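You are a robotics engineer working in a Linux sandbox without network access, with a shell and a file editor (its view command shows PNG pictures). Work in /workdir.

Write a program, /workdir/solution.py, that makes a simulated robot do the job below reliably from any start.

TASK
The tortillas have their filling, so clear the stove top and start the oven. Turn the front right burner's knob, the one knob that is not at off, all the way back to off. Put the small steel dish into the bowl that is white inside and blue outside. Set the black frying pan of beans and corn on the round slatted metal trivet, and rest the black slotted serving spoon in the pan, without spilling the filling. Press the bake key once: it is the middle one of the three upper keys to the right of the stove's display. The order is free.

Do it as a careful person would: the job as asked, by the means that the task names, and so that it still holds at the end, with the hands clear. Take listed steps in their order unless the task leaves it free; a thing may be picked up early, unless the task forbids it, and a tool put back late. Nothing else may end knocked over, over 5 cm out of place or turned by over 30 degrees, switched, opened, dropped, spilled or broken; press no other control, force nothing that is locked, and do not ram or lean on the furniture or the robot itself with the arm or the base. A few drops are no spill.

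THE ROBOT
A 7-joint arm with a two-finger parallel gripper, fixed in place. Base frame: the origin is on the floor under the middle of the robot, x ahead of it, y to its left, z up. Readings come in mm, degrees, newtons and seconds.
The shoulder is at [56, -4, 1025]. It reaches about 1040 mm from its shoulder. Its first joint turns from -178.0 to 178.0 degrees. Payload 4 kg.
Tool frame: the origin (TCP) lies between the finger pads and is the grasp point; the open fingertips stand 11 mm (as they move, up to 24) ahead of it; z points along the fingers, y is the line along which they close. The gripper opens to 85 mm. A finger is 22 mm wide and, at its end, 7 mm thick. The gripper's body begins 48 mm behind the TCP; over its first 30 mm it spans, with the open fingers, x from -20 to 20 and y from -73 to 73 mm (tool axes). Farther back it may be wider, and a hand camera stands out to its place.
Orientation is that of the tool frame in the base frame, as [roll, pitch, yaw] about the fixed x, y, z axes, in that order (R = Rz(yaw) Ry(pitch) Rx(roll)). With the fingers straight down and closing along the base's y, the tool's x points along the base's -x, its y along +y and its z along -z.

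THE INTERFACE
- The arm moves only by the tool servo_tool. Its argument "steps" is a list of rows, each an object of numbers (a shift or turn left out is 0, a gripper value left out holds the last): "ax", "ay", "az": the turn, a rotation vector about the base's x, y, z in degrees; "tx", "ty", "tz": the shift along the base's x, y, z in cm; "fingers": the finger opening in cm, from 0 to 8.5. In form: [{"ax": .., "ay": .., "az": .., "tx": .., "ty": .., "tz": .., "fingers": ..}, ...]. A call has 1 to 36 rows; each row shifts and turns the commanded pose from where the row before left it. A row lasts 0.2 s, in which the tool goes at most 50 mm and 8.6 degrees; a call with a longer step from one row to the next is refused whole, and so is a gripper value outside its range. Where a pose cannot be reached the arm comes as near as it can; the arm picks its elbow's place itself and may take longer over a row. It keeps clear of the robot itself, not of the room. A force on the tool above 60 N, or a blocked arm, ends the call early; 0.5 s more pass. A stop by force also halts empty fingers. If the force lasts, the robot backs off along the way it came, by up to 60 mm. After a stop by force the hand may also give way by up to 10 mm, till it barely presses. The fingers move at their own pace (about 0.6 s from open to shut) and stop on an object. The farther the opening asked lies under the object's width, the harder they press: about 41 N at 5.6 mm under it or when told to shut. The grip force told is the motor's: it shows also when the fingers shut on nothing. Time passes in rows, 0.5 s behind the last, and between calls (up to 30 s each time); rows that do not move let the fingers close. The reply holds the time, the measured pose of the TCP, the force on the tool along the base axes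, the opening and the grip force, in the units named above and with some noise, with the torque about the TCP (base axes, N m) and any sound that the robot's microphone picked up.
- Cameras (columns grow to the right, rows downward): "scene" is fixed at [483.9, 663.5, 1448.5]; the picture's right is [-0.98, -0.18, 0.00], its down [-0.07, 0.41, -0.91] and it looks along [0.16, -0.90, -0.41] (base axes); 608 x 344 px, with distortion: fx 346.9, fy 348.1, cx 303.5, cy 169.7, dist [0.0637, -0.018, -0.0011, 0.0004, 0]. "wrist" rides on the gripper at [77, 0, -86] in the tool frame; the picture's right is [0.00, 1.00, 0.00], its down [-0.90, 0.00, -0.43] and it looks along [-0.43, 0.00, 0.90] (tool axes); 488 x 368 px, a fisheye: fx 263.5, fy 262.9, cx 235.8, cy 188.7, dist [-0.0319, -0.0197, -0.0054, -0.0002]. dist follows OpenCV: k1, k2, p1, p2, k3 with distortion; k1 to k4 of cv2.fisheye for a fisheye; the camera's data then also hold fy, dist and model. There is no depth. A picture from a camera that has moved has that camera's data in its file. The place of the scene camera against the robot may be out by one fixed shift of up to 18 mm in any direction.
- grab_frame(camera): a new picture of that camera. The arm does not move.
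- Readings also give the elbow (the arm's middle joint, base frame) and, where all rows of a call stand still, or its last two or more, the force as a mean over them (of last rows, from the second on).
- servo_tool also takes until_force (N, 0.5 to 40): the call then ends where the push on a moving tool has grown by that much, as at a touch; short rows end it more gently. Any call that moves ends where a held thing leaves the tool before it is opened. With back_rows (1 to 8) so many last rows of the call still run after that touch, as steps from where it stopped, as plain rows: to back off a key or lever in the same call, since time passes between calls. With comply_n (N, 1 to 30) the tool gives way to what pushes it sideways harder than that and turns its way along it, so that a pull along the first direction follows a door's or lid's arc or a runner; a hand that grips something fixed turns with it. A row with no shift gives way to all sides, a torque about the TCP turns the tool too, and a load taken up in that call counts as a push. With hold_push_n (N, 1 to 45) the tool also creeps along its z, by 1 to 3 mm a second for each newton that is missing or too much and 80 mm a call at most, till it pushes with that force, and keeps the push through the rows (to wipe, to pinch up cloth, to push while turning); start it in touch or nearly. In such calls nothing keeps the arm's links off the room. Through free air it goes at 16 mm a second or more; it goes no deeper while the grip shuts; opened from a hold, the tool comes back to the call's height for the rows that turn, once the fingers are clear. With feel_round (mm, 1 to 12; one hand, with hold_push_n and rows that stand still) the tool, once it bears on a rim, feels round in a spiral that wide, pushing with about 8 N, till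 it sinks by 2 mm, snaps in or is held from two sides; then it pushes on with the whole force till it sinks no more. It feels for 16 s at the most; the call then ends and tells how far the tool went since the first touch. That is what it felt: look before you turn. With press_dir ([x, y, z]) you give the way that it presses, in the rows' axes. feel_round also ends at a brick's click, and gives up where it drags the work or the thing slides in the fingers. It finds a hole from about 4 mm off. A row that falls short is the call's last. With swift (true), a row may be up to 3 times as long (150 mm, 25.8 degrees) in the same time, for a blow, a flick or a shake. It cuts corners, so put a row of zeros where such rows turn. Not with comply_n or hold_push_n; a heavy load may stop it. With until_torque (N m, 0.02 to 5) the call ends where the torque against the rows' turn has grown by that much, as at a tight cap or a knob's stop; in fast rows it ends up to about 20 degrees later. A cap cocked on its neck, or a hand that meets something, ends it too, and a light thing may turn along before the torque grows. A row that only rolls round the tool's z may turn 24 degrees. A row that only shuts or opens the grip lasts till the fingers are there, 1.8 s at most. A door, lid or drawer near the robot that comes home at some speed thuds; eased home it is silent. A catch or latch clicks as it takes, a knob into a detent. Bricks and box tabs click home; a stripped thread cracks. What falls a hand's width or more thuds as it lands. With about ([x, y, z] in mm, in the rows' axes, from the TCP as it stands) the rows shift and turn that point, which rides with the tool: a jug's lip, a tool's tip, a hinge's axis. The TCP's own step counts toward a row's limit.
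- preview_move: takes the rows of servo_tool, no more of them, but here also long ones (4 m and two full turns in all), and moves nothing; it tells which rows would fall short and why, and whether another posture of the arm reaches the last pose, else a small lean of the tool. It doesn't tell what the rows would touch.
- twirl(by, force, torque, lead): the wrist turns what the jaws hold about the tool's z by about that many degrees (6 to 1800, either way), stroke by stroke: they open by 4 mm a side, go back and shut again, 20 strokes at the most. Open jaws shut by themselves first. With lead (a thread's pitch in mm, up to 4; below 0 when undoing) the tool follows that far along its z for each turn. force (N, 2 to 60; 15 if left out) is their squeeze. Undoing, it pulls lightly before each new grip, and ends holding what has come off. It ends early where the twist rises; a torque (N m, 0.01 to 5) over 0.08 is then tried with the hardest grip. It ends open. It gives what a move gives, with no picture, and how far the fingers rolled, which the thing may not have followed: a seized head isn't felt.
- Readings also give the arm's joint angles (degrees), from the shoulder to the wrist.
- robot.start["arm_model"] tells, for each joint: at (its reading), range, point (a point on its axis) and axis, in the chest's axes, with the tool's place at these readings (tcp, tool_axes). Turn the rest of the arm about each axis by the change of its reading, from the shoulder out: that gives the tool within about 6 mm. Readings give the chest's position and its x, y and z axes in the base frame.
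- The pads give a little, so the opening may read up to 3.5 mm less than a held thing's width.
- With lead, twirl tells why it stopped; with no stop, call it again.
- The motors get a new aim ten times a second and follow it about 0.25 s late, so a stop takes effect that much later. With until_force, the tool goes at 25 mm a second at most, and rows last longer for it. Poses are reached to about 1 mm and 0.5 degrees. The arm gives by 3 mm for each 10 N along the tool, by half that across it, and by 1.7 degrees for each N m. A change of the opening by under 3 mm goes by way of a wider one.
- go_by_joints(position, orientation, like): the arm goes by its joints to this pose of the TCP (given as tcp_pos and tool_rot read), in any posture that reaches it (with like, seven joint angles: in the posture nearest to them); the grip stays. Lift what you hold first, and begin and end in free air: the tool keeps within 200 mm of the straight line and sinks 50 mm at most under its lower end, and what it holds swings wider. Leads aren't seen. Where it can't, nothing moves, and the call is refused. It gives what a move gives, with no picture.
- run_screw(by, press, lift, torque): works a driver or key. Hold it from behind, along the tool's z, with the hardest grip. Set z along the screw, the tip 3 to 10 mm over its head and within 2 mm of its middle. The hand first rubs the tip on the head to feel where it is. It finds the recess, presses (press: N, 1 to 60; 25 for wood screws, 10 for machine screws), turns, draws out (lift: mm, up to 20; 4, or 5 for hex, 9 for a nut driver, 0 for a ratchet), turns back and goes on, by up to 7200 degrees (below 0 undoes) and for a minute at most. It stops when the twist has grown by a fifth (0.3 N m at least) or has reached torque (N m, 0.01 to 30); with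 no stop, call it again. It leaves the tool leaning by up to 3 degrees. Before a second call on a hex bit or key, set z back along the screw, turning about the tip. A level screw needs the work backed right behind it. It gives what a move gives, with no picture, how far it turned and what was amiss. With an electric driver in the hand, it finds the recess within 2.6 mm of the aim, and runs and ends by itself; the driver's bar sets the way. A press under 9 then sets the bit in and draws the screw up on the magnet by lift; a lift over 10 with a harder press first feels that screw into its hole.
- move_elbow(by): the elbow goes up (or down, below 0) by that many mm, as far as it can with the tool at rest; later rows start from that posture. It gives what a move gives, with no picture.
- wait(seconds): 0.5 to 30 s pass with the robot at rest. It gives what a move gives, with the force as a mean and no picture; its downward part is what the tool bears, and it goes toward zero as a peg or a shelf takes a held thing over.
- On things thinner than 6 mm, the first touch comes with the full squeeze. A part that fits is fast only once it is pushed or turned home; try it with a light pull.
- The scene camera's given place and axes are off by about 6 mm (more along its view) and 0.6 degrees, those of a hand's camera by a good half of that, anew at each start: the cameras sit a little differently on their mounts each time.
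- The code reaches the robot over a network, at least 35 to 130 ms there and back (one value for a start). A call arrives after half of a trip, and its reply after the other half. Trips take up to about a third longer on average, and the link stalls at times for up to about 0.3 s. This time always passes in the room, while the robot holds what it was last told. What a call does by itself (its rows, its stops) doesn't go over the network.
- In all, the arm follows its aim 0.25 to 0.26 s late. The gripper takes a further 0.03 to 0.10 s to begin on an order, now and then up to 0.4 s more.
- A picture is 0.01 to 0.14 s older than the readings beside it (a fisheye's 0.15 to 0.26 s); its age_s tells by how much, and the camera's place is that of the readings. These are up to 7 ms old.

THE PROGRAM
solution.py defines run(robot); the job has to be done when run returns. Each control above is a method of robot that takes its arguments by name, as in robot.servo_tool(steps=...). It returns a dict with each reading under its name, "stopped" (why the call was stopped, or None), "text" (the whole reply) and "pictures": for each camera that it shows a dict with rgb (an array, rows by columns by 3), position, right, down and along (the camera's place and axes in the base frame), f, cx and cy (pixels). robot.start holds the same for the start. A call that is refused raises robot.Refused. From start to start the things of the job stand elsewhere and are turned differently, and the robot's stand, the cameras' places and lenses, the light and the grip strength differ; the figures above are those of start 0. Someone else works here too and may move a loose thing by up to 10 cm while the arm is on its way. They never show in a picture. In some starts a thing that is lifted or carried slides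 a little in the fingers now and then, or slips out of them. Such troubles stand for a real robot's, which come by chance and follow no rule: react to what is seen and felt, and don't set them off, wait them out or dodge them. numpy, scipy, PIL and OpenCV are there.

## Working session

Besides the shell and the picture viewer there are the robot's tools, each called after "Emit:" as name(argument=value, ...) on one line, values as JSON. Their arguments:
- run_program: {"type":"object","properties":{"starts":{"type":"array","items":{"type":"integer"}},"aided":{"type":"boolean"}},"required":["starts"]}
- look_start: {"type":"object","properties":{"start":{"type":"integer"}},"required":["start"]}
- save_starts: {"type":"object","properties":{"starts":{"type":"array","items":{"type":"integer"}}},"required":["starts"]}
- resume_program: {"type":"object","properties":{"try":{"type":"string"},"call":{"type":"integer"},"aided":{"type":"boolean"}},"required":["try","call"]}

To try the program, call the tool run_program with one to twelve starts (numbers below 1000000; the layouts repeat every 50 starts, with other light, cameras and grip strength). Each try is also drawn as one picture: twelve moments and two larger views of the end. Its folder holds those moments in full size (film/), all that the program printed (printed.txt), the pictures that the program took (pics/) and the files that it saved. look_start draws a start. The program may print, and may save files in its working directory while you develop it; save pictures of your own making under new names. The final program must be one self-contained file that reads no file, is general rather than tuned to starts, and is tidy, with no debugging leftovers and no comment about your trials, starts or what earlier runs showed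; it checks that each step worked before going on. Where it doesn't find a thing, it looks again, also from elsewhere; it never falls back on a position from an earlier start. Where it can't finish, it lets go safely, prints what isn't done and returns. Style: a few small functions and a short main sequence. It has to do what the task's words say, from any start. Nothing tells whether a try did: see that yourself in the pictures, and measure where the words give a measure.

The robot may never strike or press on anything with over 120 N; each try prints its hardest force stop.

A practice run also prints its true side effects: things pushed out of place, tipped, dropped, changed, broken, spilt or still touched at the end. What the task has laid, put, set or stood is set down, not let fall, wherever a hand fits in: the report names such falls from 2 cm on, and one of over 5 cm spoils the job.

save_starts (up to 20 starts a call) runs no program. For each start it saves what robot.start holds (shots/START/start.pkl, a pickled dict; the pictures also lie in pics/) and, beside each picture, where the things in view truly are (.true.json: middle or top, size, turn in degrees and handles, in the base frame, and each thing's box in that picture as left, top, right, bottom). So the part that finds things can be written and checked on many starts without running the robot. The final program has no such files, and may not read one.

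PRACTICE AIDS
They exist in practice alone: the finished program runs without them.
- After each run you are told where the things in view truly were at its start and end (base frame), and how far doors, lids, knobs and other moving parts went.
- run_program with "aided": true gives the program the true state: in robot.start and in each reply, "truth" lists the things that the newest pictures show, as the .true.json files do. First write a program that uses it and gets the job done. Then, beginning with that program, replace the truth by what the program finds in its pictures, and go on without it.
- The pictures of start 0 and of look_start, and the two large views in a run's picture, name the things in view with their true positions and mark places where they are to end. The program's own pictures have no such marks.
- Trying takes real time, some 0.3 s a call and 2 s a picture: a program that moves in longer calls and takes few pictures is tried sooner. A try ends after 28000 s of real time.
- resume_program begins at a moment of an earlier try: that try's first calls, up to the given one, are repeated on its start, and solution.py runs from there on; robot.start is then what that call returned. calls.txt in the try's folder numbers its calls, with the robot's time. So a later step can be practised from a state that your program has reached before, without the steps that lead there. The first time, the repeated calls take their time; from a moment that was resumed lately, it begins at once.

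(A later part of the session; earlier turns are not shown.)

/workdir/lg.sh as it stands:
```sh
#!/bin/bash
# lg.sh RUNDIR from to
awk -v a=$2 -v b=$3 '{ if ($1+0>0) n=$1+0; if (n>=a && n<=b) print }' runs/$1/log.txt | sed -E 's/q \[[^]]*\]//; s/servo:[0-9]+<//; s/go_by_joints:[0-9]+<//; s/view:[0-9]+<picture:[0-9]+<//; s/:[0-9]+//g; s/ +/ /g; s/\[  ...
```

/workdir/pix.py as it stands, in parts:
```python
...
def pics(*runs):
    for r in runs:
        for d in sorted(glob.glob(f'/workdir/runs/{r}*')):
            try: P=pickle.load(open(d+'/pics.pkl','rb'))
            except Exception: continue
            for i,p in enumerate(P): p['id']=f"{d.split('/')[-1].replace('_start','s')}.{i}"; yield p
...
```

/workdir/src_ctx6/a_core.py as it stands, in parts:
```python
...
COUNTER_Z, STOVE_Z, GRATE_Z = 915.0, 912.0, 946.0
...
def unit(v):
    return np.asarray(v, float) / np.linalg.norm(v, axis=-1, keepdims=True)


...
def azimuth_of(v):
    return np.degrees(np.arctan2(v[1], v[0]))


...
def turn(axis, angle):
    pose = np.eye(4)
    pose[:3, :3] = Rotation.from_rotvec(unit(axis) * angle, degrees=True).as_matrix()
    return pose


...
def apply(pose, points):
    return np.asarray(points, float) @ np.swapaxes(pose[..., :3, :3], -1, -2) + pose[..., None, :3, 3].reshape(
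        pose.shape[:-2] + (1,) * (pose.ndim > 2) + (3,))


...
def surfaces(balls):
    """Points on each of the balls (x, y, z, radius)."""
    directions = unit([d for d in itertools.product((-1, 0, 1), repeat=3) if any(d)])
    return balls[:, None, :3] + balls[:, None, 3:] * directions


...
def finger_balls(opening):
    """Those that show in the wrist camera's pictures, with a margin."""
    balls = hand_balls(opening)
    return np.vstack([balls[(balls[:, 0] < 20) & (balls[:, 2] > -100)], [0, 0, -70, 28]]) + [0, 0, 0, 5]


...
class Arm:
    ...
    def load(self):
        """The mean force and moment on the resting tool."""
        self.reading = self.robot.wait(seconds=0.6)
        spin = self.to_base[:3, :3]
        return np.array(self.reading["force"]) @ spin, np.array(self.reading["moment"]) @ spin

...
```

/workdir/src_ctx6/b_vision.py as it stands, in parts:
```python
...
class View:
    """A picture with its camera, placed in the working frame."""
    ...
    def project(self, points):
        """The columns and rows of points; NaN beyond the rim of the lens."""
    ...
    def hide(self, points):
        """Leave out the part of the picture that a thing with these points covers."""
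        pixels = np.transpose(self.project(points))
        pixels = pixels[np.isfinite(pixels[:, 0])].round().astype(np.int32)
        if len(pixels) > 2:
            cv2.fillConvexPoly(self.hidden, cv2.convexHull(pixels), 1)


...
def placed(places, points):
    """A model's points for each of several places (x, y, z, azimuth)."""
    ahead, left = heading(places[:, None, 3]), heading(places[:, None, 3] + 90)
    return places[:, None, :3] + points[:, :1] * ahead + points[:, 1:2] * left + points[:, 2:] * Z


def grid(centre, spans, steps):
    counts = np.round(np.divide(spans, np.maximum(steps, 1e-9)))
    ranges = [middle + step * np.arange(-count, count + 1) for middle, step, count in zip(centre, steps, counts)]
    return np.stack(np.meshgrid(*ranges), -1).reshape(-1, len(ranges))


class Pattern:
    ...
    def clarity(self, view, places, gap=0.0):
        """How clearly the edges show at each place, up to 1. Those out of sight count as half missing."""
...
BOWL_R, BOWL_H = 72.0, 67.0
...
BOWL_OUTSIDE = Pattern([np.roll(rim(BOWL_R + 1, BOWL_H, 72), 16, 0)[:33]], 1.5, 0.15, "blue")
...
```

```bash
cd /workdir && python3 rep.py 051; grep -n "spot_bowl\|shows_dish" runs/051_start3005/log.txt; ./lg.sh 051_start3005 66 148 170
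```

```text
051s3005 MOVED cereal bowl [  11.5 -559.8  949. ] [ -10.5 -550.8  949. ] -146.0 -133.0 0 call 24
051s3005 MOVED leftover bowl [  10.3 -555.1  923. ] [ -11.7 -545.1  923. ] -146.0 -133.0 None call 34
051s3005 MOVED small steel dish [  -5.7 -550.1  941. ] [  -7.7 -546.1  935. ] 92.0 97.0 0 call 138
051s3005 TROUBLE the bowl is not to be seen call 280 find:807<dish_is_in_bowl:1058<dish_into_bowl:1064
85:#S spot_bowl pic 13 0.27 NO -0.4 -512.9 915.0 55.6 err 11.3 32.2 0.0
90:#S spot_bowl pic 14 0.14 NO 256.1 -938.9 915.0 123.1 err 267.8 -393.8 0.0
96:#S spot_bowl pic 15 0.49 ok -9.9 -543.5 915.0 78.4 err 1.8 1.6 0.0
99:#S spot_bowl pic 16 0.29 NO 0.0 -508.9 915.0 84.8 err 11.7 36.2 0.0
105:#S spot_bowl pic 17 0.36 NO 300.4 -605.5 915.0 156.1 err 312.1 -60.4 0.0
115:#S spot_bowl pic 18 0.25 NO 183.6 -922.5 915.0 132.7 err 195.3 -377.4 0.0
123:#S spot_bowl pic 19 0.58 ok -12.0 -545.8 915.0 115.8 err -0.3 -0.7 0.0
126:#S spot_bowl pic 20 0.68 ok -12.4 -547.4 915.0 134.3 err -0.7 -2.3 0.0
132:#S shows_dish pic 21 False
161:#S spot_bowl pic 26 0.47 ok -11.4 -546.0 915.0 132.9 err 0.3 -0.9 0.0
174:#S spot_bowl pic 27 0.69 ok -11.4 -545.5 915.0 132.0 err 0.3 -0.4 0.0
180:#S shows_dish pic 28 True
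304:#S spot_bowl pic 50 0.21 NO -45.0 -549.2 915.0 122.8 err -33.3 -4.2 0.0
307:#S spot_bowl pic 51 0.19 NO 228.0 -930.1 915.0 125.1 err 239.7 -385.1 0.0
312:#S spot_bowl pic 52 0.18 NO 388.5 -867.9 915.0 142.9 err 400.2 -322.8 0.0
318:#S spot_bowl pic 53 0.42 ok -17.1 -543.2 915.0 106.8 err -5.4 1.8 0.0
321:#S spot_bowl pic 54 0.24 NO -84.9 -525.1 915.0 118.6 err -73.2 19.9 0.0
325:#S spot_bowl pic 55 0.32 NO -109.2 -495.2 915.0 119.1 err -97.5 49.8 0.0
328:#S spot_bowl pic 56 0.22 NO 178.1 -857.1 915.0 126.4 err 189.8 -312.1 0.0
332:#S spot_bowl pic 57 0.37 NO 319.6 -645.6 915.0 167.1 err 331.3 -100.6 0.0
340:#S spot_bowl pic 58 0.49 ok 372.2 -224.2 915.0 176.6 err 384.0 320.8 0.0
343:#S spot_bowl pic 59 0.13 NO 250.8 -217.5 915.0 167.0 err 262.5 327.6 0.0
350:#S spot_bowl pic 60 0.61 ok -11.6 -545.8 915.0 82.0 err 0.1 -0.7 0.0
356:#S shows_dish pic 61 True
66 servo t111 [-28. 0.9 1052.3] e F [0. 0.2 -0.2] w 55.4 0.1 move<withdraw<turn_knob_off
67 go_by t114 [-3.5 -208.5 1074.8] e F [0.4 0.5 0.9] w 55.4 0.1 travel<begin<face<find<dish_is_in_bowl<dish_into_bowl
68 go_by t117 [89.2 -401. 1132.8] e F [-0.6 1.5 0.3] w 55.4 0.1 travel<begin<face<find<dish_is_in_bowl<dish_into_bowl
69 PIC 13 wrist sighting<find<dish_is_in_bowl<dish_into_bowl
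#S spot_bowl pic 13 0.27 NO -0.4 -512.9 915.0 55.6 err 11.3 32.2 0.0
70 go_by t121 [81.6 -467.3 1100.3] e F [-0.1 0.3 -0.1] w 55.4 0.1 travel<begin<face<find<dish_is_in_bowl<dish_into_bowl
71 go_by t123 [61.7 -550.5 1108. ] e F [0.3 0.6 0.2] w 55.4 0.1 travel<begin<face<find<dish_is_in_bowl<dish_into_bowl
72 go_by t125 [27.1 -612.8 1132.2] e F [0.1 -0.4 -0.3] w 55.4 0.1 travel<begin<face<find<dish_is_in_bowl<dish_into_bowl
73 PIC 14 wrist sighting<find<dish_is_in_bowl<dish_into_bowl
#S spot_bowl pic 14 0.14 NO 256.1 -938.9 915.0 123.1 err 267.8 -393.8 0.0
74 go_by t130 [13.2 -558.3 1126.4] e F [-0.1 -0.9 1. ] w 55.4 0.0 travel<begin<face<find<dish_is_in_bowl<dish_into_bowl
75 go_by t132 [56.3 -427.9 1120.4] e F [0.8 0.4 -0.6] w 55.4 0.0 travel<begin<face<find<dish_is_in_bowl<dish_into_bowl
76 go_by t134 [80. -276.6 1124.2] e F [-1. 0.3 0.1] w 55.4 0.1 travel<begin<face<find<dish_is_in_bowl<dish_into_bowl
77 go_by t136 [74.6 -161.8 1132.5] e F [0.5 0.3 0.3] w 55.4 0.1 travel<begin<face<find<dish_is_in_bowl<dish_into_bowl
78 PIC 15 wrist sighting<find<dish_is_in_bowl<dish_into_bowl
#S spot_bowl pic 15 0.49 ok -9.9 -543.5 915.0 78.4 err 1.8 1.6 0.0
79 go_by t139 [7.8 -383.2 1063.1] e F [-0.5 0.5 -0.4] w 55.4 0.0 travel<begin<face<find<dish_is_in_bowl<dish_into_bowl
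80 PIC 16 wrist sighting<find<dish_is_in_bowl<dish_into_bowl
#S spot_bowl pic 16 0.29 NO 0.0 -508.9 915.0 84.8 err 11.7 36.2 0.0
81 go_by t143 [-82.8 -400.6 1033.7] e F [0.3 -0.6 -0.5] w 55.4 0.0 travel<begin<face<find<dish_is_in_bowl<dish_into_bowl
82 go_by t145 [-103.5 -409.7 1024.2] e F [0.8 0.3 0.2] w 55.4 0.0 travel<begin<face<find<dish_is_in_bowl<dish_into_bowl
83 go_by t148 [-87. -445.8 1078.6] e F [-0.7 -0.2 0.4] w 55.4 0.1 travel<begin<face<find<dish_is_in_bowl<dish_into_bowl
84 go_by t149 [-84. -470. 1128.] e F [-0.7 -0.3 -0.6] w 55.4 0.0 travel<begin<face<find<dish_is_in_bowl<dish_into_bowl
85 PIC 17 wrist sighting<find<dish_is_in_bowl<dish_into_bowl
#S spot_bowl pic 17 0.36 NO 300.4 -605.5 915.0 156.1 err 312.1 -60.4 0.0
86 go_by t154 [-66.7 -484.2 1116.8] e F [0.4 0.4 -0.1] w 55.4 0.1 travel<begin<face<find<dish_is_in_bowl<dish_into_bowl
87 go_by t156 [-53.5 -500.4 1108.8] e F [-0.1 -0.8 0.6] w 55.4 0.1 travel<begin<face<find<dish_is_in_bowl<dish_into_bowl
88 go_by t158 [-45.1 -518.4 1101.6] e F [0.4 0.4 -0.3] w 55.4 0.0 travel<begin<face<find<dish_is_in_bowl<dish_into_bowl
89 go_by t161 [-42.9 -538.9 1093.4] e F [0.2 -0.4 0.2] w 55.4 0.0 travel<begin<face<find<dish_is_in_bowl<dish_into_bowl
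90 go_by t163 [-45.7 -560.7 1084.6] e F [0. 0.2 -0.2] w 55.4 0.0 travel<begin<face<find<dish_is_in_bowl<dish_into_bowl
91 go_by t165 [-55.1 -582.6 1074.1] e F [0.6 -1.3 -0.4] w 55.4 0.0 travel<begin<face<find<dish_is_in_bowl<dish_into_bowl
92 go_by t168 [-69.8 -605.5 1062. ] e F [0.1 -0. 0.7] w 55.4 0.0 travel<begin<face<find<dish_is_in_bowl<dish_into_bowl
93 go_by t170 [-89. -626.8 1046.1] e F [1. -0.3 -0.7] w 55.4 0.2 travel<begin<face<find<dish_is_in_bowl<dish_into_bowl
94 PIC 18 wrist sighting<find<dish_is_in_bowl<dish_into_bowl
#S spot_bowl pic 18 0.25 NO 183.6 -922.5 915.0 132.7 err 195.3 -377.4 0.0
95 go_by t175 [-67.4 -573.4 1078.7] e F [-0.4 0.1 0. ] w 55.4 0.1 travel<begin<face<find<dish_is_in_bowl<dish_into_bowl
96 go_by t177 [-53.1 -514.6 1102.8] e F [-0.2 1. -0.5] w 55.4 0.1 travel<begin<face<find<dish_is_in_bowl<dish_into_bowl
97 go_by t180 [-49.4 -452.5 1118.2] e F [-0.1 -0.8 0. ] w 55.4 0.2 travel<begin<face<find<dish_is_in_bowl<dish_into_bowl
98 go_by t183 [-53.8 -388. 1127.9] e F [-0.4 0.1 0.4] w 55.4 0.1 travel<begin<face<find<dish_is_in_bowl<dish_into_bowl
99 go_by t185 [-66.7 -322.3 1130.8] e F [-0.3 0.2 -0.1] w 55.4 0.1 travel<begin<face<find<dish_is_in_bowl<dish_into_bowl
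100 go_by t188 [-86.9 -257.4 1128.9] e F [-1.1 0.8 0.3] w 55.4 0.0 travel<begin<face<find<dish_is_in_bowl<dish_into_bowl
101 PIC 19 wrist sighting<find<dish_is_in_bowl<dish_into_bowl
#S spot_bowl pic 19 0.58 ok -12.0 -545.8 915.0 115.8 err -0.3 -0.7 0.0
102 go_by t191 [-111.1 -440.3 1083.6] e F [-0. -0.6 0.4] w 55.4 0.0 travel<begin<face<find<dish_is_in_bowl<dish_into_bowl
103 PIC 20 wrist sighting<find<dish_is_in_bowl<dish_into_bowl
#S spot_bowl pic 20 0.68 ok -12.4 -547.4 915.0 134.3 err -0.7 -2.3 0.0
104 go_by t195 [-82.8 -445.1 1084.3] e F [-0.2 -0.6 0.3] w 55.4 0.1 travel<begin<face<dish_is_in_bowl<dish_into_bowl
105 go_by t197 [-62. -452.5 1087.8] e F [-0.3 0. -0.2] w 55.4 0.0 travel<begin<face<dish_is_in_bowl<dish_into_bowl
106 go_by t199 [-47.6 -462.6 1095.2] e F [0. 0.1 -0.5] w 55.4 0.0 travel<begin<face<dish_is_in_bowl<dish_into_bowl
107 go_by t202 [-36.9 -474. 1109.3] e F [-0.6 0.3 -0.2] w 55.4 0.0 travel<begin<face<dish_is_in_bowl<dish_into_bowl
108 PIC 21 wrist dish_is_in_bowl<dish_into_bowl
#S shows_dish pic 21 False
109 go_by t206 [151.9 -180.9 1201.6] e F [-0.7 -0.1 -0.4] w 55.4 0.1 travel<begin<face<find<dish_into_bowl
110 go_by t208 [137.6 69.8 1250.6] e F [0. 0.3 0.3] w 55.4 0.0 travel<begin<face<find<dish_into_bowl
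111 PIC 22 wrist sighting<find<dish_into_bowl
#S spot_pan pic 22 0.77 ok 181.9 55.0 946.0 -95.7 err -1.1 1.3 -0.2
112 go_by t211 [352.6 246.2 1164. ] e F [-1. -0.2 -0.2] w 55.4 0.2 travel<begin<face<find<dish_into_bowl
113 PIC 23 wrist sighting<find<dish_into_bowl
#S spot_dish pic 23 0.91 ok 441.2 256.6 912.0 0.0 err -1.0 0.2 0.0
114 go_by t214 [393.3 253.2 1087.1] e F [0.4 -0.4 -0.4] w 55.4 0.0 travel<begin<face<find<dish_into_bowl
115 PIC 24 wrist sighting<find<dish_into_bowl
#S spot_dish pic 24 0.92 ok 441.4 256.6 912.0 0.0 err -0.7 0.1 0.0
116 servo t216 [393.3 253. 1087. ] e F [-0.8 -1. -0.5] w 21.8 0.2 grip<pick<pick_dish<dish_into_bowl
117 go_by t221 [385.3 268. 1072.3] e F [0.9 -0.4 -0.7] w 21.8 0.1 travel<begin<pick<pick_dish<dish_into_bowl
118 go_by t224 [379.4 275.9 1065.9] e F [0.2 0.1 -0.2] w 21.8 0.1 travel<begin<pick<pick_dish<dish_into_bowl
119 go_by t226 [375.5 270.1 1065.1] e F [0.2 0.7 -0.2] w 21.8 0.1 travel<begin<pick<pick_dish<dish_into_bowl
120 go_by t228 [372. 249.1 1063.8] e F [-0.3 -0.6 -0.7] w 21.8 0.1 travel<begin<pick<pick_dish<dish_into_bowl
121 servo t230 [338.5 223.5 1016.8] e F [-1.1 -0.1 -0.4] w 21.8 0.0 move<pick<pick_dish<dish_into_bowl
122 servo t232 [371. 249.1 973.9] e F [0.1 0.4 -0.7] w 21.8 0.1 move<pick<pick_dish<dish_into_bowl
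123 PIC 25 wrist sighting<check_unmoved<pick<pick_dish<dish_into_bowl
#S spot_dish pic 25 0.64 ok 439.4 257.1 912.0 0.0 err -2.8 0.6 0.0
124 servo t235 [393.5 267.8 944.9] e F [0.5 0.3 -0.4] w 21.8 0.1 move<pinch<pick<pick_dish<dish_into_bowl
125 servo t236 [393.5 267.5 945.2] e F [0.7 -0.3 0.7] w 11.0 0.3 grip<pinch<pick<pick_dish<dish_into_bowl
126 servo t238 [396.7 266.3 940.4] e F [0.3 -0. 2.6] w 11.0 0.1 press<pinch<pick<pick_dish<dish_into_bowl
127 servo t239 [396.8 265.9 940.2] e F [0.4 -0.3 2.9] w 6.1 39.5 grip<pinch<pick<pick_dish<dish_into_bowl
128 servo t242 [393.7 254.1 1043.4] e F [0.4 -0.1 0.1] w 6.1 39.1 move<pick<pick_dish<dish_into_bowl
129 go_by t246 [330.9 -16.3 1117.6] e F [-0.3 0. -0.8] w 5.5 38.4 travel<begin<face<find<dish_into_bowl
130 go_by t249 [164.2 -255.4 1147.6] e F [0.4 -0.9 -0.2] w 5.5 38.8 travel<begin<face<find<dish_into_bowl
131 go_by t251 [-123.7 -429.6 1063.1] e F [-1. -0.6 -0.3] w 5.5 38.3 travel<begin<face<find<dish_into_bowl
132 PIC 26 wrist sighting<find<dish_into_bowl
#S spot_bowl pic 26 0.47 ok -11.4 -546.0 915.0 132.9 err 0.3 -0.9 0.0
133 go_by t258 [-129.9 -439. 1140.8] e F [0.2 -0.1 0. ] w 5.5 39.2 travel<dish_into_bowl
134 go_by t260 [-116.2 -484.1 1116. ] e F [-0.9 -0.1 -0.7] w 5.5 38.8 travel<dish_into_bowl
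135 go_by t262 [13. -524.3 1067.2] e F [-0.3 -0.1 -0.8] w 5.5 38.6 travel<dish_into_bowl
136 servo t266 [13.8 -524.8 974.6] e F [-0.4 1.3 -0.2] w 5.5 39.1 stopped in row 4: the force on the tool changed by as much as was aske move<put<dish_into_bowl
137 servo t267 [13.1 -525.3 975.8] e F [-1.1 -0.1 2.5] w 15.8 0.0 grip<put<dish_into_bowl
## MOVED small steel dish [-5.7 -550.1 941. ] [-7.7 -546.1 935. ] 92.0 97.0 0 call 138
138 servo t268 [3.7 -513. 996.8] e F [0.1 0.3 0.3] w 15.8 0.0 move<put<dish_into_bowl
139 servo t270 [12.7 -525.3 1068.5] e F [0.4 -0.2 0. ] w 15.8 0.1 move<put<dish_into_bowl
140 go_by t273 [-26.9 -480.3 1060.9] e F [-0.7 -0.4 0.2] w 15.8 0.1 travel<begin<face<find<dish_is_in_bowl<dish_into_bowl
141 go_by t276 [-89. -444.5 1066.5] e F [-0.9 0.4 -0.3] w 15.8 0.1 travel<begin<face<find<dish_is_in_bowl<dish_into_bowl
142 go_by t277 [-122. -427.6 1064.2] e F [-0.1 -0.3 0.6] w 15.8 0.1 travel<begin<face<find<dish_is_in_bowl<dish_into_bowl
143 PIC 27 wrist sighting<find<dish_is_in_bowl<dish_into_bowl
#S spot_bowl pic 27 0.69 ok -11.4 -545.5 915.0 132.0 err 0.3 -0.4 0.0
144 go_by t281 [-56. -427.8 1072.9] e F [-1. 0.3 -0.1] w 15.8 0.0 travel<begin<face<dish_is_in_bowl<dish_into_bowl
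145 go_by t284 [-28.5 -434.2 1072.4] e F [0.1 0.7 0.6] w 15.8 0.1 travel<begin<face<dish_is_in_bowl<dish_into_bowl
146 go_by t286 [-29.9 -457.2 1090.5] e F [0.2 0.2 0.1] w 15.8 0.2 travel<begin<face<dish_is_in_bowl<dish_into_bowl
147 go_by t288 [-35. -471.3 1108.7] e F [0.4 0.7 0. ] w 15.8 0.1 travel<begin<face<dish_is_in_bowl<dish_into_bowl
148 PIC 28 wrist dish_is_in_bowl<dish_into_bowl
#S shows_dish pic 28 True
```

```bash
cd /workdir && grep -v "^#S" runs/051_start3005/log.txt | sed -n 1,30p | cut -c1-200; python3 - <<'EOF'
import pickle,cv2,numpy as np
P=pickle.load(open('/workdir/runs/051_start3005/pics.pkl','rb'))
ims=[]
for i in (2,3,4,5,13,16,50,54):
    im=P[i]['data']['rgb'][:,:,::-1].copy()
    cv2.putText(im,str(i)+' call %d'%P[i]['n'],(5,20),0,0.7,(0,255,255),2); ims.append(cv2.resize(im,(400,300)))
cv2.imwrite('/workdir/v.png',np.vstack([np.hstack(ims[:4]),np.hstack(ims[4:])]))
EOF
```

```text
1 go_by t2 [ 420.8   37.7 1227.9] e F [ 0.3  0.4 -1.3] M [0.01, -0.01, -0.03] w 85.4 0.1 q [ 11   6  -7  68  15 103 138]   go_by_joints:374<travel:367<begin:384<find_stove:847
2 go_by t5 [ 381.7   19.1 1283.3] e F [-0.7 -0.3  0.1] M [0.0, 0.02, 0.0] w 85.4 0.1 q [ 41  -7  19  72  18 101 144]   go_by_joints:374<travel:367<begin:384<find_stove:847
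3 go_by t6 [ 328.4   -5.1 1325.1] e F [ 0.1 -1.4 -0.5] M [0.04, -0.01, -0.01] w 85.4 0.0 q [ 50 -17  26  68  16 107 163]   go_by_joints:374<travel:367<begin:384<find_stove:847
4 PIC 0 wrist  view:440<picture:433<find_stove:848
5 go_by t14 [  59.7  139.3 1347.9] e F [ 0.5 -0.4 -0.1] M [-0.02, -0.02, 0.01] w 85.4 0.0 q [ 28   1  39  49   1 117 132]   go_by_joints:374<travel:367<begin:384<face:779<find:799<calibrate_camera:856
6 go_by t17 [  89.4   89.3 1334.4] e F [-0.1 -0.1  0.6] M [0.01, -0.03, 0.02] w 85.4 0.0 q [  8   8  33  45  -3 117 100]   go_by_joints:374<travel:367<begin:384<face:779<find:799<calibrate_camera:856
7 go_by t20 [  90.9   42.4 1306.8] e F [ 0.  -0.1 -0.3] M [-0.01, 0.0, -0.03] w 85.4 0.1 q [ -6  12  28  45  -6 117  66]   go_by_joints:374<travel:367<begin:384<face:779<find:799<calibrate_camera:856
8 go_by t22 [  78.9   19.6 1280.7] e F [ 0.8 -0.2 -0.1] M [0.03, -0.02, 0.0] w 85.4 0.1 q [-17  12  18  49  -6 116  36]   go_by_joints:374<travel:367<begin:384<face:779<find:799<calibrate_camera:856
9 go_by t24 [ 127.2   19.9 1259.6] e F [-0.2 -0.5  0.2] M [0.02, -0.03, 0.0] w 85.4 0.1 q [-22   5   5  64  -1  93   1]   go_by_joints:374<travel:367<begin:384<face:779<find:799<calibrate_camera:856
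10 PIC 1 wrist  view:440<picture:433<sighting:784<find:800<calibrate_camera:856
11 go_by t27 [ 136.1   63.9 1250.1] e F [ 0.9 -0.3 -0.9] M [-0.01, 0.03, -0.02] w 85.4 0.1 q [-18   4   2  68   0  91   1]   go_by_joints:374<travel:367<begin:384<face:779<find:799<calibrate_camera:85
12 PIC 2 wrist  view:440<picture:433<sighting:784<find:800<calibrate_camera:856
13 servo t29 [ 136.3   63.2 1250.6] e F [-0.4  0.5 -0.2] M [0.01, 0.04, 0.0] w 49.9 0.0 q [-18   4   2  68  -1  91   2]   servo:389<grip:421<calibrate_camera:857
14 go_by t32 [  98.5 -214.9 1089. ] e F [ 0.2  0.4 -0.4] M [-0.03, 0.01, 0.01] w 49.9 0.0 q [-48  20   3  77  -1  66   2]   go_by_joints:374<travel:367<begin:384<face:779<calibrate_camera:860
15 PIC 3 wrist  view:440<calibrate_camera:861
16 go_by t36 [  36.2 -220.4 1139.9] e F [-0.1  0.4 -0.5] M [0.01, 0.01, -0.03] w 50.3 0.0 q [-52  26   2  56   2  94 -11]   go_by_joints:374<travel:367<begin:384<face:779<calibrate_camera:860
17 go_by t38 [ 103.8 -359.9 1089.8] e F [-0.7  0.8  0.6] M [0.0, -0.02, -0.04] w 50.3 0.0 q [-57  39   1  46  -1  78   1]   go_by_joints:374<travel:367<begin:384<face:779<calibrate_camera:860
18 PIC 4 wrist  view:440<calibrate_camera:861
19 go_by t41 [  86.6 -555.5 1063. ] e F [ 1.  -0.4 -0.2] M [0.0, -0.02, 0.01] w 50.3 0.1 q [-66  52   0  34  -1  57   0]   go_by_joints:374<travel:367<begin:384<face:779<calibrate_camera:860
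20 PIC 5 wrist  view:440<calibrate_camera:861
21 go_by t45 [  82.9 -602.  1028.9] e F [-0.5  0.4  0.1] M [-0.02, 0.0, -0.01] w 50.1 0.1 q [-67  51   0  52  -1  27   2]   go_by_joints:374<travel:367<begin:384<face:779<calibrate_camera:860
22 go_by t47 [  73.6 -612.5 1018.9] e F [0.5 0.  0.2] M [0.04, -0.01, 0.02] w 50.4 0.2 q [-68  50   0  60  -1  12   2]   go_by_joints:374<travel:367<begin:384<face:779<calibrate_camera:860
23 PIC 6 wrist  view:440<calibrate_camera:861
## MOVED cereal bowl [  11.5 -559.8  949. ] [ -10.5 -550.8  949. ] -146.0 -133.0 0 call 24
24 go_by t50 [  41.4 -566.5 1002.3] e F [ 0.9 -1.3  0.3] M [0.02, -0.02, 0.0] w 50.4 0.2 q [-61  51  14  47  -6  46   1]   go_by_joints:374<travel:367<begin:384<face:779<survey_kitchen:870
25 go_by t53 [ 112.  -394.1 1092.3] e F [0.6 0.2 0.4] M [-0.03, -0.02, 0.05] w 50.4 0.0 q [-46  41  19  44  -4  74  -7]   go_by_joints:374<travel:367<begin:384<face:779<survey_kitchen:870
26 go_by t55 [ 113.6  -50.7 1250. ] e F [-0.3 -0.3  0.5] M [0.03, 0.03, -0.01] w 50.0 0.1 q [-16  13  14  56   8 100 -29]   go_by_joints:374<travel:367<begin:384<face:779<survey_kitchen:870
27 go_by t57 [  76.3   89.5 1293. ] e F [0.1 0.3 0.3] M [0.03, 0.01, 0.0] w 50.4 0.1 q [  1  -6   1  73  21  94 -45]   go_by_joints:374<travel:367<begin:384<face:779<survey_kitchen:870
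28 PIC 7 wrist  view:440<picture:433<survey_kitchen:871
29 go_by t61 [ 108.3   59.1 1197.8] e F [-0.5  0.6  0.3] M [0.0, 0.0, -0.01] w 50.4 0.0 q [ 14  17  16  70  30 105 -17]   go_by_joints:374<travel:367<begin:384<face:779<find:799<turn_knob_off:1001
```

View /workdir/v.png

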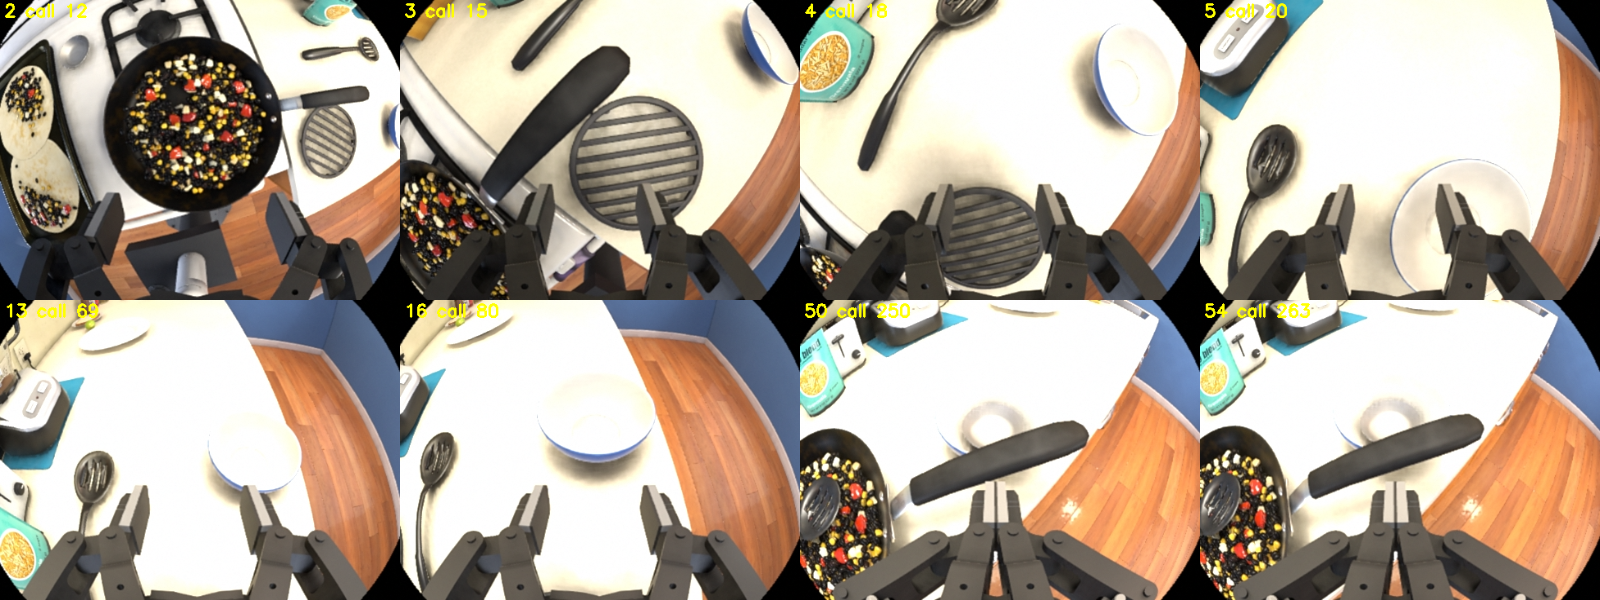

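```bash
cd /workdir; ls *.py | tr '\n' ' '; ls runs/*/pics.pkl | wc -l; du -sh runs; grep -h "MOVED leftover\|MOVED cereal" runs/*/log.txt | wc -l;  grep "MOVED leftover" runs/*/log.txt | cut -c1-160; cat allplan.py | head -50
```

```text
allplan.py base.py data.py dishplan.py ev.py explore1.py explore2.py explore3.py explore4.py kin.py mast.py offline.py pix.py rep.py seqplan.py sheet.py solution.py solution_final_v1.py solution_final_v2.py solution_final_v3.py spoonplan.py t.py t2.py tab.py viz.py x1.py x2.py x3.py x4.py x5.py x6.py x7.py x8.py x9.py xcommon.py 166
7.0G	runs
3
runs/040_start134/log.txt:## MOVED leftover bowl [ 166.  -710.4  923. ] [ 166.1 -732.4  923. ] 103.0 103.0 None call 220
runs/051_start3005/log.txt:## MOVED leftover bowl [  10.3 -555.1  923. ] [ -11.7 -545.1  923. ] -146.0 -133.0 None call 34
"""offline feasibility of knob, key, bowl, spoon and carry plans on the shown layouts"""
from spoonplan import *
import sys
for s in range(int(sys.argv[1]),40,2):
    T=things(s); row=[]
    def fresh():
        A=offline.arm(G,s); note(A,'pan',standing(BURNER,-95.5)); return A
    def t(f):
        try: row.append(str(f()))
        except Trouble: row.append('NO:'+f.__name__)
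    def knob():
        A=fresh(); tilts=np.array([4,8,12,16,20]); paths=[[at_knob(KNOB,tl,0,up) for up in (190,60,8,-14)] for tl in tilts]
        n,q=A.plan(paths,50,2*tilts); return tilts[n],int(min(A.hand_gaps(p,hand_balls(50)).min() for p in paths[n]))
    def key():
        A=fresh(); o=list(itertools.product((18,-18,26,-26),(60,68),(0,180))); paths=[[at_key(KEY,g,*sl) for g in (110,12,-15)] for sl in o]
        return o[A.plan(paths,0,np.array([abs(a)+b+c/10 for a,b,c in o]),touching=1)[0]]
    def bowl():
        A=fresh(); ih=G['pick_dish'](A,standing([*T['small steel dish'][:2],912],0)) if 'small steel dish' in T else np.linalg.inv(rim_pinch(30,-42))
        b=T.get('leftover bowl',T.get('cereal bowl'))
        if b is None: return '-'
        note(A,'bowl',standing([*b[:2],915],0)); P,C=ways_into_bowl(A,A.seen['bowl'],ih); n,_=A.plan(P,10,C); return int(C[n]-C.min())
    def spoon(): return test(s,T['black slotted spoon'],T['az'],0,T) if 'az' in T else '-'
    for f in (knob,key,bowl,spoon): t(f)
    print(s,*row,flush=True)
```

```bash
cd /workdir && cat offline.py spoonplan.py base.py | head -120; cat ev.py | head -40
```

```text
"""fake robot for offline planning tests"""
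import numpy as np, pickle, data
def load(*parts):
    g={}
    exec(compile('\n'.join(open(f'/workdir/src/{p}.py').read() for p in parts),'sol','exec'),g); return g
class Fake:
    class Refused(Exception): pass
    def __init__(s,n): s.start=data.start(n%50)
def arm(g,n):
    A=g['Arm'](Fake(n)); o,a=data.Kframe(n); A.work_in(g['standing'](o,a)); return A
import offline,data,numpy as np,time,sys
G=offline.load('a_core','b_vision','c_steps'); globals().update({k:v for k,v in G.items() if not k.startswith('__')})
np.set_printoptions(suppress=True,precision=0)
def things(s):
    K=np.linalg.inv(standing(*data.Kframe(s))); T={}
    import glob,json,re
    for n,t in data.truth(s).items():
        T[n]=apply(K,t.get('centre',t.get('top')))
        if 'spoon' in n: T['az']=azimuth_of(T[n]-apply(K,t['handles'][0]))
    return T
class Done(Exception): pass
def fakepick(arm,name,paths,costs,opening):
    n,q=arm.plan(paths,opening,costs); arm.n=n; return n
G['pick']=fakepick
def test(s,place,az,roll,T):
    A=offline.arm(G,s); note(A,'pan',standing(BURNER,-95.5))
    if 'leftover bowl' in T: note(A,'bowl',standing([*T['leftover bowl'][:2],915],0))
    sp=standing([*place[:2],930],az)@turn(X,roll); t=time.time()
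    try: ih=G['pick_spoon'](A,sp)
    except Trouble: return 'NO PICK %.0fs'%(time.time()-t)
    n=A.n; o=list(itertools.product(range(-50,51,10),range(-40,41,8),(0,180),SPOON_GRIPS[:,0],(14,20)))[n]; t=time.time()-t
    pan=A.seen['pan']; sides=np.arange(-30,76,15); rests=[pan@turn(Z,x)@SPOON_AT_REST@np.linalg.inv(ih) for x in sides]
    try: k,_=A.plan([[shift(130*Z)@r,r] for r in rests],25,.5*np.abs(sides-45))
    except Trouble: return f'{tuple(map(int,o))} NO PUT'
    return f'{tuple(map(int,o))} side {sides[k]} {t:.0f}s'
if __name__=='__main__':
  if sys.argv[1]=='nom':
    seen=set()
    for s in range(40):
        T=things(s)
        if 'az' not in T: continue
        key=(tuple(np.round(data.Kframe(s)[0])),round(T['black slotted spoon'][0]/20),round(T['black slotted spoon'][1]/20))
        if key in seen: continue
        seen.add(key); print(s,T['black slotted spoon'][:2],round(T['az']),test(s,T['black slotted spoon'],T['az'],0,T),'| flipped',test(s,T['black slotted spoon'],T['az'],180,T),flush=True)
  else:
    for s,p,az,r in((19,(326,-407),-66,159),(21,(314,-402),-90,201),(28,(263,-391),-120,180),(18,(321,-404),-77,159),(19,(326,-407),-66,0),(21,(314,-402),-90,0),(2,(314,-402),-90,0),(2,(314,-402),-90,180)):
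        print(s,p,az,r,test(s,p,az,r,things(s)),flush=True)
import numpy as np, cv2
from scipy.spatial.transform import Rotation as Rot

def unit(v):
    v=np.asarray(v,float); return v/np.linalg.norm(v)
def frame(z,x):
    z=unit(z); x=np.asarray(x,float); x=unit(x-z*(x@z)); return np.column_stack([x,np.cross(z,x),z])
def Rz(a): return Rot.from_euler('z',a,degrees=True).as_matrix()
def rot(axis,a): return Rot.from_rotvec(unit(axis)*np.radians(a)).as_matrix()
def rpy(R): return [float(a) for a in Rot.from_matrix(R).as_euler('xyz',degrees=True)]
def pose(r): return np.array(r['tcp_pos'],float), Rot.from_euler('xyz',r['tool_rot'],degrees=True).as_matrix()

def project(cam,P):
    d=np.asarray(P,float)-cam['position']
    x,y,z=d@cam['right'],d@cam['down'],d@cam['along']
    k=cam['dist']
    if cam['model']=='fisheye':
        r=np.hypot(x,y)+1e-9; t=np.arctan2(r,z); t2=t*t
        s=t*(1+t2*(k[0]+t2*(k[1]+t2*(k[2]+t2*k[3]))))/r
        s=np.where(t<1.25,s,1e3); u,v=x*s,y*s
    else:
        z=np.maximum(z,1e-3); a,b=x/z,y/z; r2=np.minimum(a*a+b*b,2.5); s=1+k[0]*r2+k[1]*r2*r2+k[4]*r2**3
        u=a*s+2*k[2]*a*b+k[3]*(r2+2*a*a); v=b*s+k[2]*(r2+2*b*b)+2*k[3]*a*b
    return np.stack([cam['cx']+cam['f']*u,cam['cy']+cam['fy']*v],-1)
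def ray(cam,px):
    K=np.array([[cam['f'],0,cam['cx']],[0,cam['fy'],cam['cy']],[0,0,1.]])
    p=np.asarray(px,float).reshape(-1,1,2)
    n=(cv2.fisheye.undistortPoints(p,K,np.array(cam['dist'],float)) if cam['model']=='fisheye' else cv2.undistortPoints(p,K,np.array(cam['dist'],float))).reshape(-1,2)
    d=n[:,:1]*cam['right']+n[:,1:]*cam['down']+cam['along']
    return d/np.linalg.norm(d,axis=1,keepdims=True)
def rectify(cam,o,ex,ey,w,h,s=1.0):
    u,v=np.meshgrid((np.arange(w)-(w-1)/2)*s,(np.arange(h)-(h-1)/2)*s)
    m=project(cam,np.asarray(o,float)+u[...,None]*np.asarray(ex,float)+v[...,None]*np.asarray(ey,float)).astype(np.float32)
    return cv2.remap(cam['rgb'],m,None,cv2.INTER_CUBIC)

class Arm:
    def __init__(s,robot): s.robot=robot; s.r=robot.start
    def pose(s): return pose(s.r)
    def move(s,p=None,R=None,fingers=None,step=40,turn=8,**kw):
        p0,R0=s.pose(); p=p0 if p is None else np.asarray(p,float); R=R0 if R is None else R
        w=Rot.from_matrix(R@R0.T).as_rotvec(degrees=True); d=p-p0
        n=max(1,int(np.ceil(max(np.linalg.norm(d)/step,np.linalg.norm(w)/turn))))
        row=dict(zip(('tx','ty','tz','ax','ay','az'),map(float,np.r_[d/10,w]/n)))
        if fingers is not None: row['fingers']=fingers/10
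        while n>0:
            s.r=s.robot.servo_tool(steps=[row]*min(n,36),**kw); n-=36
            if s.r['stopped']: print('stopped:',s.r['stopped']); break
        return s.r
    def grip(s,w):
        s.r=s.robot.servo_tool(steps=[{'fingers':w/10}]); return s.r
    def look(s,cam='wrist'):
        r=s.robot.grab_frame(camera=cam); s.last=r; return r['pictures'][cam]
"""ev.py thing runs... : run a spotter on labelled pictures"""
from pix import *
import time,sys,data
globals().update(G)
def pic(pl,sc,l): pic.sc=sc; pic.l=l; return standing(pl[:3],pl[3])
G['pose_if_clear']=pic
thing=sys.argv[1]; NAME=dict(dish='small steel dish',bowl='leftover bowl',trivet='trivet',spoon='black slotted spoon',pan='frying pan')[thing]
def true(p):
    t=(p['truth'] or {}).get(NAME) or p['known'].get(NAME)
    if not t: return None
    c=toK(p,t.get('centre',t.get('top'))); az=0
    if thing=='spoon': az=azimuth_of(c-toK(p,t['handles'][0]))
    if thing=='pan':
        a=t['yaw']-azimuth_of(p['to_base'][:3,0]); c=apply(standing(c,a),[-98,0,-53]); az=a-5.5
    return c,az
rows=[]; t0=time.time(); last=None
for p in labelled(*sys.argv[3:]):
    if p['cam']!='wrist' or 'look_at' not in p['where'] and 'check_un' not in p['where']: continue
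    import re
    if not re.search(sys.argv[2],p['where']): continue
    key=(p['s'],*p['tcp'][:3,3].round(-1))
    if key in [r[-1] for r in rows]: continue
    tr=true(p); v=view(p)
    d=v.axes[2]; near=v.position+d*(930-v.position[2])/d[2]
    try: T=G['spot_'+thing](v,near,450)
    except Exception as e: print(p['id'],repr(e)); continue
    if T is None: continue
    e=np.append(T[:3,3]-tr[0],wrap(azimuth_of(T[:3,0])-tr[1])*(thing in('spoon','pan'))) if tr else np.full(4,999.)
    c=tr[0] if tr else near; off=np.degrees(np.arccos(unit(c-v.position)@d)); slant=np.degrees(np.arccos(-unit(c-v.position)[2]))
    rows.append((p['id'],pic.sc,e,np.linalg.norm(c-v.position),off,slant,c,T[:3,3],key))
ok=[r for r in rows if np.linalg.norm(r[2][:2])<12 and abs(r[2][3])<8]; bad=[r for r in rows if not any(r is o for o in ok)]
print(thing,len(rows),'%.1fs each'%((time.time()-t0)/len(rows)),'limit',pic.l,'right',len(ok),'scores',np.percentile([r[1]*100 for r in ok],[0,10,25,50,100]))
E=np.array([r[2] for r in ok if r[1]>pic.l and r[3]<420]); print('close err mean',E.mean(0),'sd',E.std(0),'max',np.abs(E).max(0))
f=lambda r:'%s %.2f e%s d%.0f off%.0f sl%.0f true%s got%s'%(r[0],r[1],r[2].round(),*r[3:6],r[6].round(),r[7][:2].round())
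print('worst false:'); [print(' ',f(r)) for r in sorted(bad,key=lambda r:-r[1])[:5]]
print('missed in view:'); [print(' ',f(r)) for r in sorted([r for r in rows if r[4]<28 and (r[1]<pic.l+.05 or any(r is b for b in bad))],key=lambda r:r[3])[:8]]
```

```bash
cd /workdir && cat > bowldata.py <<'EOF'
"""collect pictures in which the bowl was looked for (or is in view), with truth, into bowlpics.pkl"""
import pickle,glob,re,numpy as np
out=[]
for f in sorted(glob.glob('runs/*/pics.pkl')):
    r=f.split('/')[1]
    if int(r[:3])<26: continue
    try: P=pickle.load(open(f,'rb'))
    except Exception as e: print(f,e); continue
    L=open(f.replace('pics.pkl','log.txt')).read()
    S={int(m.group(1)):(float(m.group(2)),m.group(3)=='ok',np.array(m.group(4).split(),float)) for m in re.finditer(r'#S spot_bowl pic (\d+) (\S+) (\S+) (\S+ \S+ \S+ \S+)',L)}
    if not S: continue
    best=max(S.values(),key=lambda v:v[0])[2]
    for i,v in S.items():
        p=P[i]; t=p['known'].get('leftover bowl')
        if t: c=(np.linalg.inv(p['to_base'])@np.append(t['top'],1))[:3]
        else: c=best[:3]
        out.append(dict(run=r,i=i,true=c[:2],has=bool(t),score=v[0],place=v[2],**{k:p[k] for k in('data','to_base','tcp','w','err','held','things','seen')}))
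print(len(out),len({o['run'] for o in out}))
pickle.dump(out,open('bowlpics.pkl','wb'))
EOF
timeout 500 python3 bowldata.py; ls -la bowlpics.pkl
```

```text
530 111
-rw-r--r-- 1 agent agent 300533407 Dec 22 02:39 bowlpics.pkl
```

```bash
cd /workdir && cat > bowlev.py <<'EOF'
import offline,pickle,sys,time,numpy as np
G=offline.load('a_core','b_vision','c_steps'); globals().update({k:v for k,v in G.items() if not k.startswith('__')})
np.set_printoptions(suppress=True,precision=1,linewidth=200)
D=pickle.load(open('bowlpics.pkl','rb'))
def view(p):
    v=View(p['data'],np.linalg.inv(p['to_base'])); v.position+=p['tcp'][:3,:3]@p['err']
    for pts in surfaces(np.vstack([finger_balls(p['w']),p['held']])): v.hide(apply(p['tcp'],pts))
    for o,pts in p['things'].items():
        if not o.startswith('bowl'): v.hide(pts)
    return v
def geo(p,v):
    c=np.append(p['true'],COUNTER_Z+BOWL_H); d=v.position-c
    return np.linalg.norm(d),np.degrees(np.arccos(unit(d)[2])),np.degrees(np.arccos(-unit(d)@v.axes[2]))
def near(v):
    d=turn(v.axes[0],-8)[:3,:3]@v.axes[2]; return v.position+d*(945-v.position[2])/min(d[2],-.2)
if __name__=='__main__':
    R=[]
    for p in D:
        v=view(p); g=geo(p,v); e=np.linalg.norm(p['place'][:2]-p['true'])
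        pl=grid([*p['true'],COUNTER_Z,azimuth_of(v.position-np.append(p['true'],0))],[4,4,0,0],[1,1,0,0])
        s=BOWL_OUTSIDE.clarity(v,pl).max()
        R.append((p['run'],p['i'],p['score'],e,s,*g,np.mean(v.data['rgb'].min(2)>250)))
    A=np.array([r[2:] for r in R])
    print('right',np.sum(A[:,1]<15),np.percentile(A[A[:,1]<15,0],[0,5,10,50])*100,'false',np.sort(A[A[:,1]>=15,0])[::-1][:12]*100)
    for r in sorted([r for r in R if r[7]<35],key=lambda r:r[4])[:28]: print(r[0],r[1],'got %.2f e%.0f true %.2f d%.0f slant %.0f off %.0f sat %.2f'%r[2:])
EOF
OMP_NUM_THREADS=1 timeout 500 python3 bowlev.py
```

```text
right 503 [32.  46.  48.2 67. ] false [49. 37. 36. 36. 32. 29. 28. 27. 25. 24. 23. 22.]
041_start1019 24 got 0.15 e321 true 0.00 d282 slant 25 off 14 sat 0.30
051_start3005 57 got 0.37 e346 true 0.01 d258 slant 41 off 32 sat 0.34
051_start3005 51 got 0.19 e454 true 0.15 d288 slant 27 off 6 sat 0.33
051_start3005 56 got 0.22 e365 true 0.16 d266 slant 54 off 3 sat 0.21
051_start3005 50 got 0.21 e34 true 0.19 d267 slant 45 off 13 sat 0.30
051_start3005 54 got 0.24 e76 true 0.21 d271 slant 46 off 14 sat 0.28
043_start1030 13 got 0.32 e8 true 0.24 d536 slant 61 off 16 sat 0.00
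051_start3005 13 got 0.27 e34 true 0.28 d327 slant 38 off 17 sat 0.36
041_start1006 13 got 0.36 e32 true 0.29 d329 slant 38 off 11 sat 0.16
027_start305 13 got 0.23 e40 true 0.34 d334 slant 37 off 12 sat 0.22
034_start502 13 got 0.13 e144 true 0.34 d508 slant 59 off 17 sat 0.00
032_start423 13 got 0.15 e380 true 0.34 d501 slant 58 off 15 sat 0.00
041_start1002 13 got 0.11 e147 true 0.34 d515 slant 59 off 17 sat 0.00
051_start3005 58 got 0.49 e500 true 0.35 d416 slant 68 off 28 sat 0.18
041_start1019 26 got 0.38 e1 true 0.36 d269 slant 46 off 14 sat 0.00
041_start1019 21 got 0.37 e6 true 0.36 d269 slant 46 off 14 sat 0.11
028_start316 10 got 0.39 e6 true 0.36 d476 slant 57 off 27 sat 0.06
041_start1019 23 got 0.39 e6 true 0.37 d270 slant 46 off 14 sat 0.00
040_start305 13 got 0.39 e0 true 0.39 d335 slant 37 off 12 sat 0.22
027_start306 13 got 0.39 e2 true 0.39 d320 slant 37 off 10 sat 0.01
028_start316 11 got 0.40 e2 true 0.39 d331 slant 38 off 19 sat 0.00
051_start3005 55 got 0.32 e109 true 0.39 d278 slant 66 off 15 sat 0.17
027_start302 13 got 0.12 e145 true 0.39 d512 slant 59 off 16 sat 0.00
031_start333 10 got 0.41 e4 true 0.40 d314 slant 34 off 12 sat 0.00
040_start139 20 got 0.39 e2 true 0.41 d267 slant 46 off 14 sat 0.02
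049_start2004 13 got 0.41 e5 true 0.41 d484 slant 58 off 27 sat 0.00
049_start2026 20 got 0.50 e7 true 0.41 d267 slant 46 off 14 sat 0.16
034_start538 13 got 0.42 e3 true 0.42 d544 slant 61 off 31 sat 0.00
```

```bash
cd /workdir && cat > t.py <<'EOF'
from bowlev import *
want=[('051_start3005',13),('051_start3005',16),('041_start1006',13),('041_start1019',21),('041_start1019',24),('027_start305',13),('040_start139',20),('043_start1030',13),('049_start2026',20),('051_start3005',20)]
ims=[];bl=[]
for p in D:
    if (p['run'],p['i']) in want:
        v=view(p); c=np.append(p['true'],COUNTER_Z); u,w=v.project(c+40*Z); u,w=int(u),int(w)
        def crop(im):
            im=cv2.copyMakeBorder(im,100,100,100,100,0); return cv2.resize(im[w+20:w+180,u+20:u+180],(320,320),interpolation=cv2.INTER_CUBIC)
        a=p['data']['rgb'][:,:,::-1].copy(); a[v.hidden>0]//=2
        b=cv2.cvtColor(np.clip(128+v.blue*400,0,255).astype(np.uint8),cv2.COLOR_GRAY2BGR)
        a,b=crop(a),crop(b)
        pts=placed(np.array([[*c,azimuth_of(v.position-c)]]),BOWL_OUTSIDE.edges[:,0])[0]
        for x,y in zip(*v.project(pts)):
            if np.isfinite(x): cv2.circle(b,(int((x-u+80)*2+.5),int((y-w+80)*2+.5)),1,(0,0,255),-1)
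        cv2.putText(a,p['run'][9:]+'.%d'%p['i'],(5,20),0,0.6,(0,0,255),2); ims.append(np.vstack([a,b]))
cv2.imwrite('v.png',np.vstack([np.hstack(ims[:5]),np.hstack(ims[5:10])]))
EOF
timeout 300 python3 t.py
```

```text
(no output)
```

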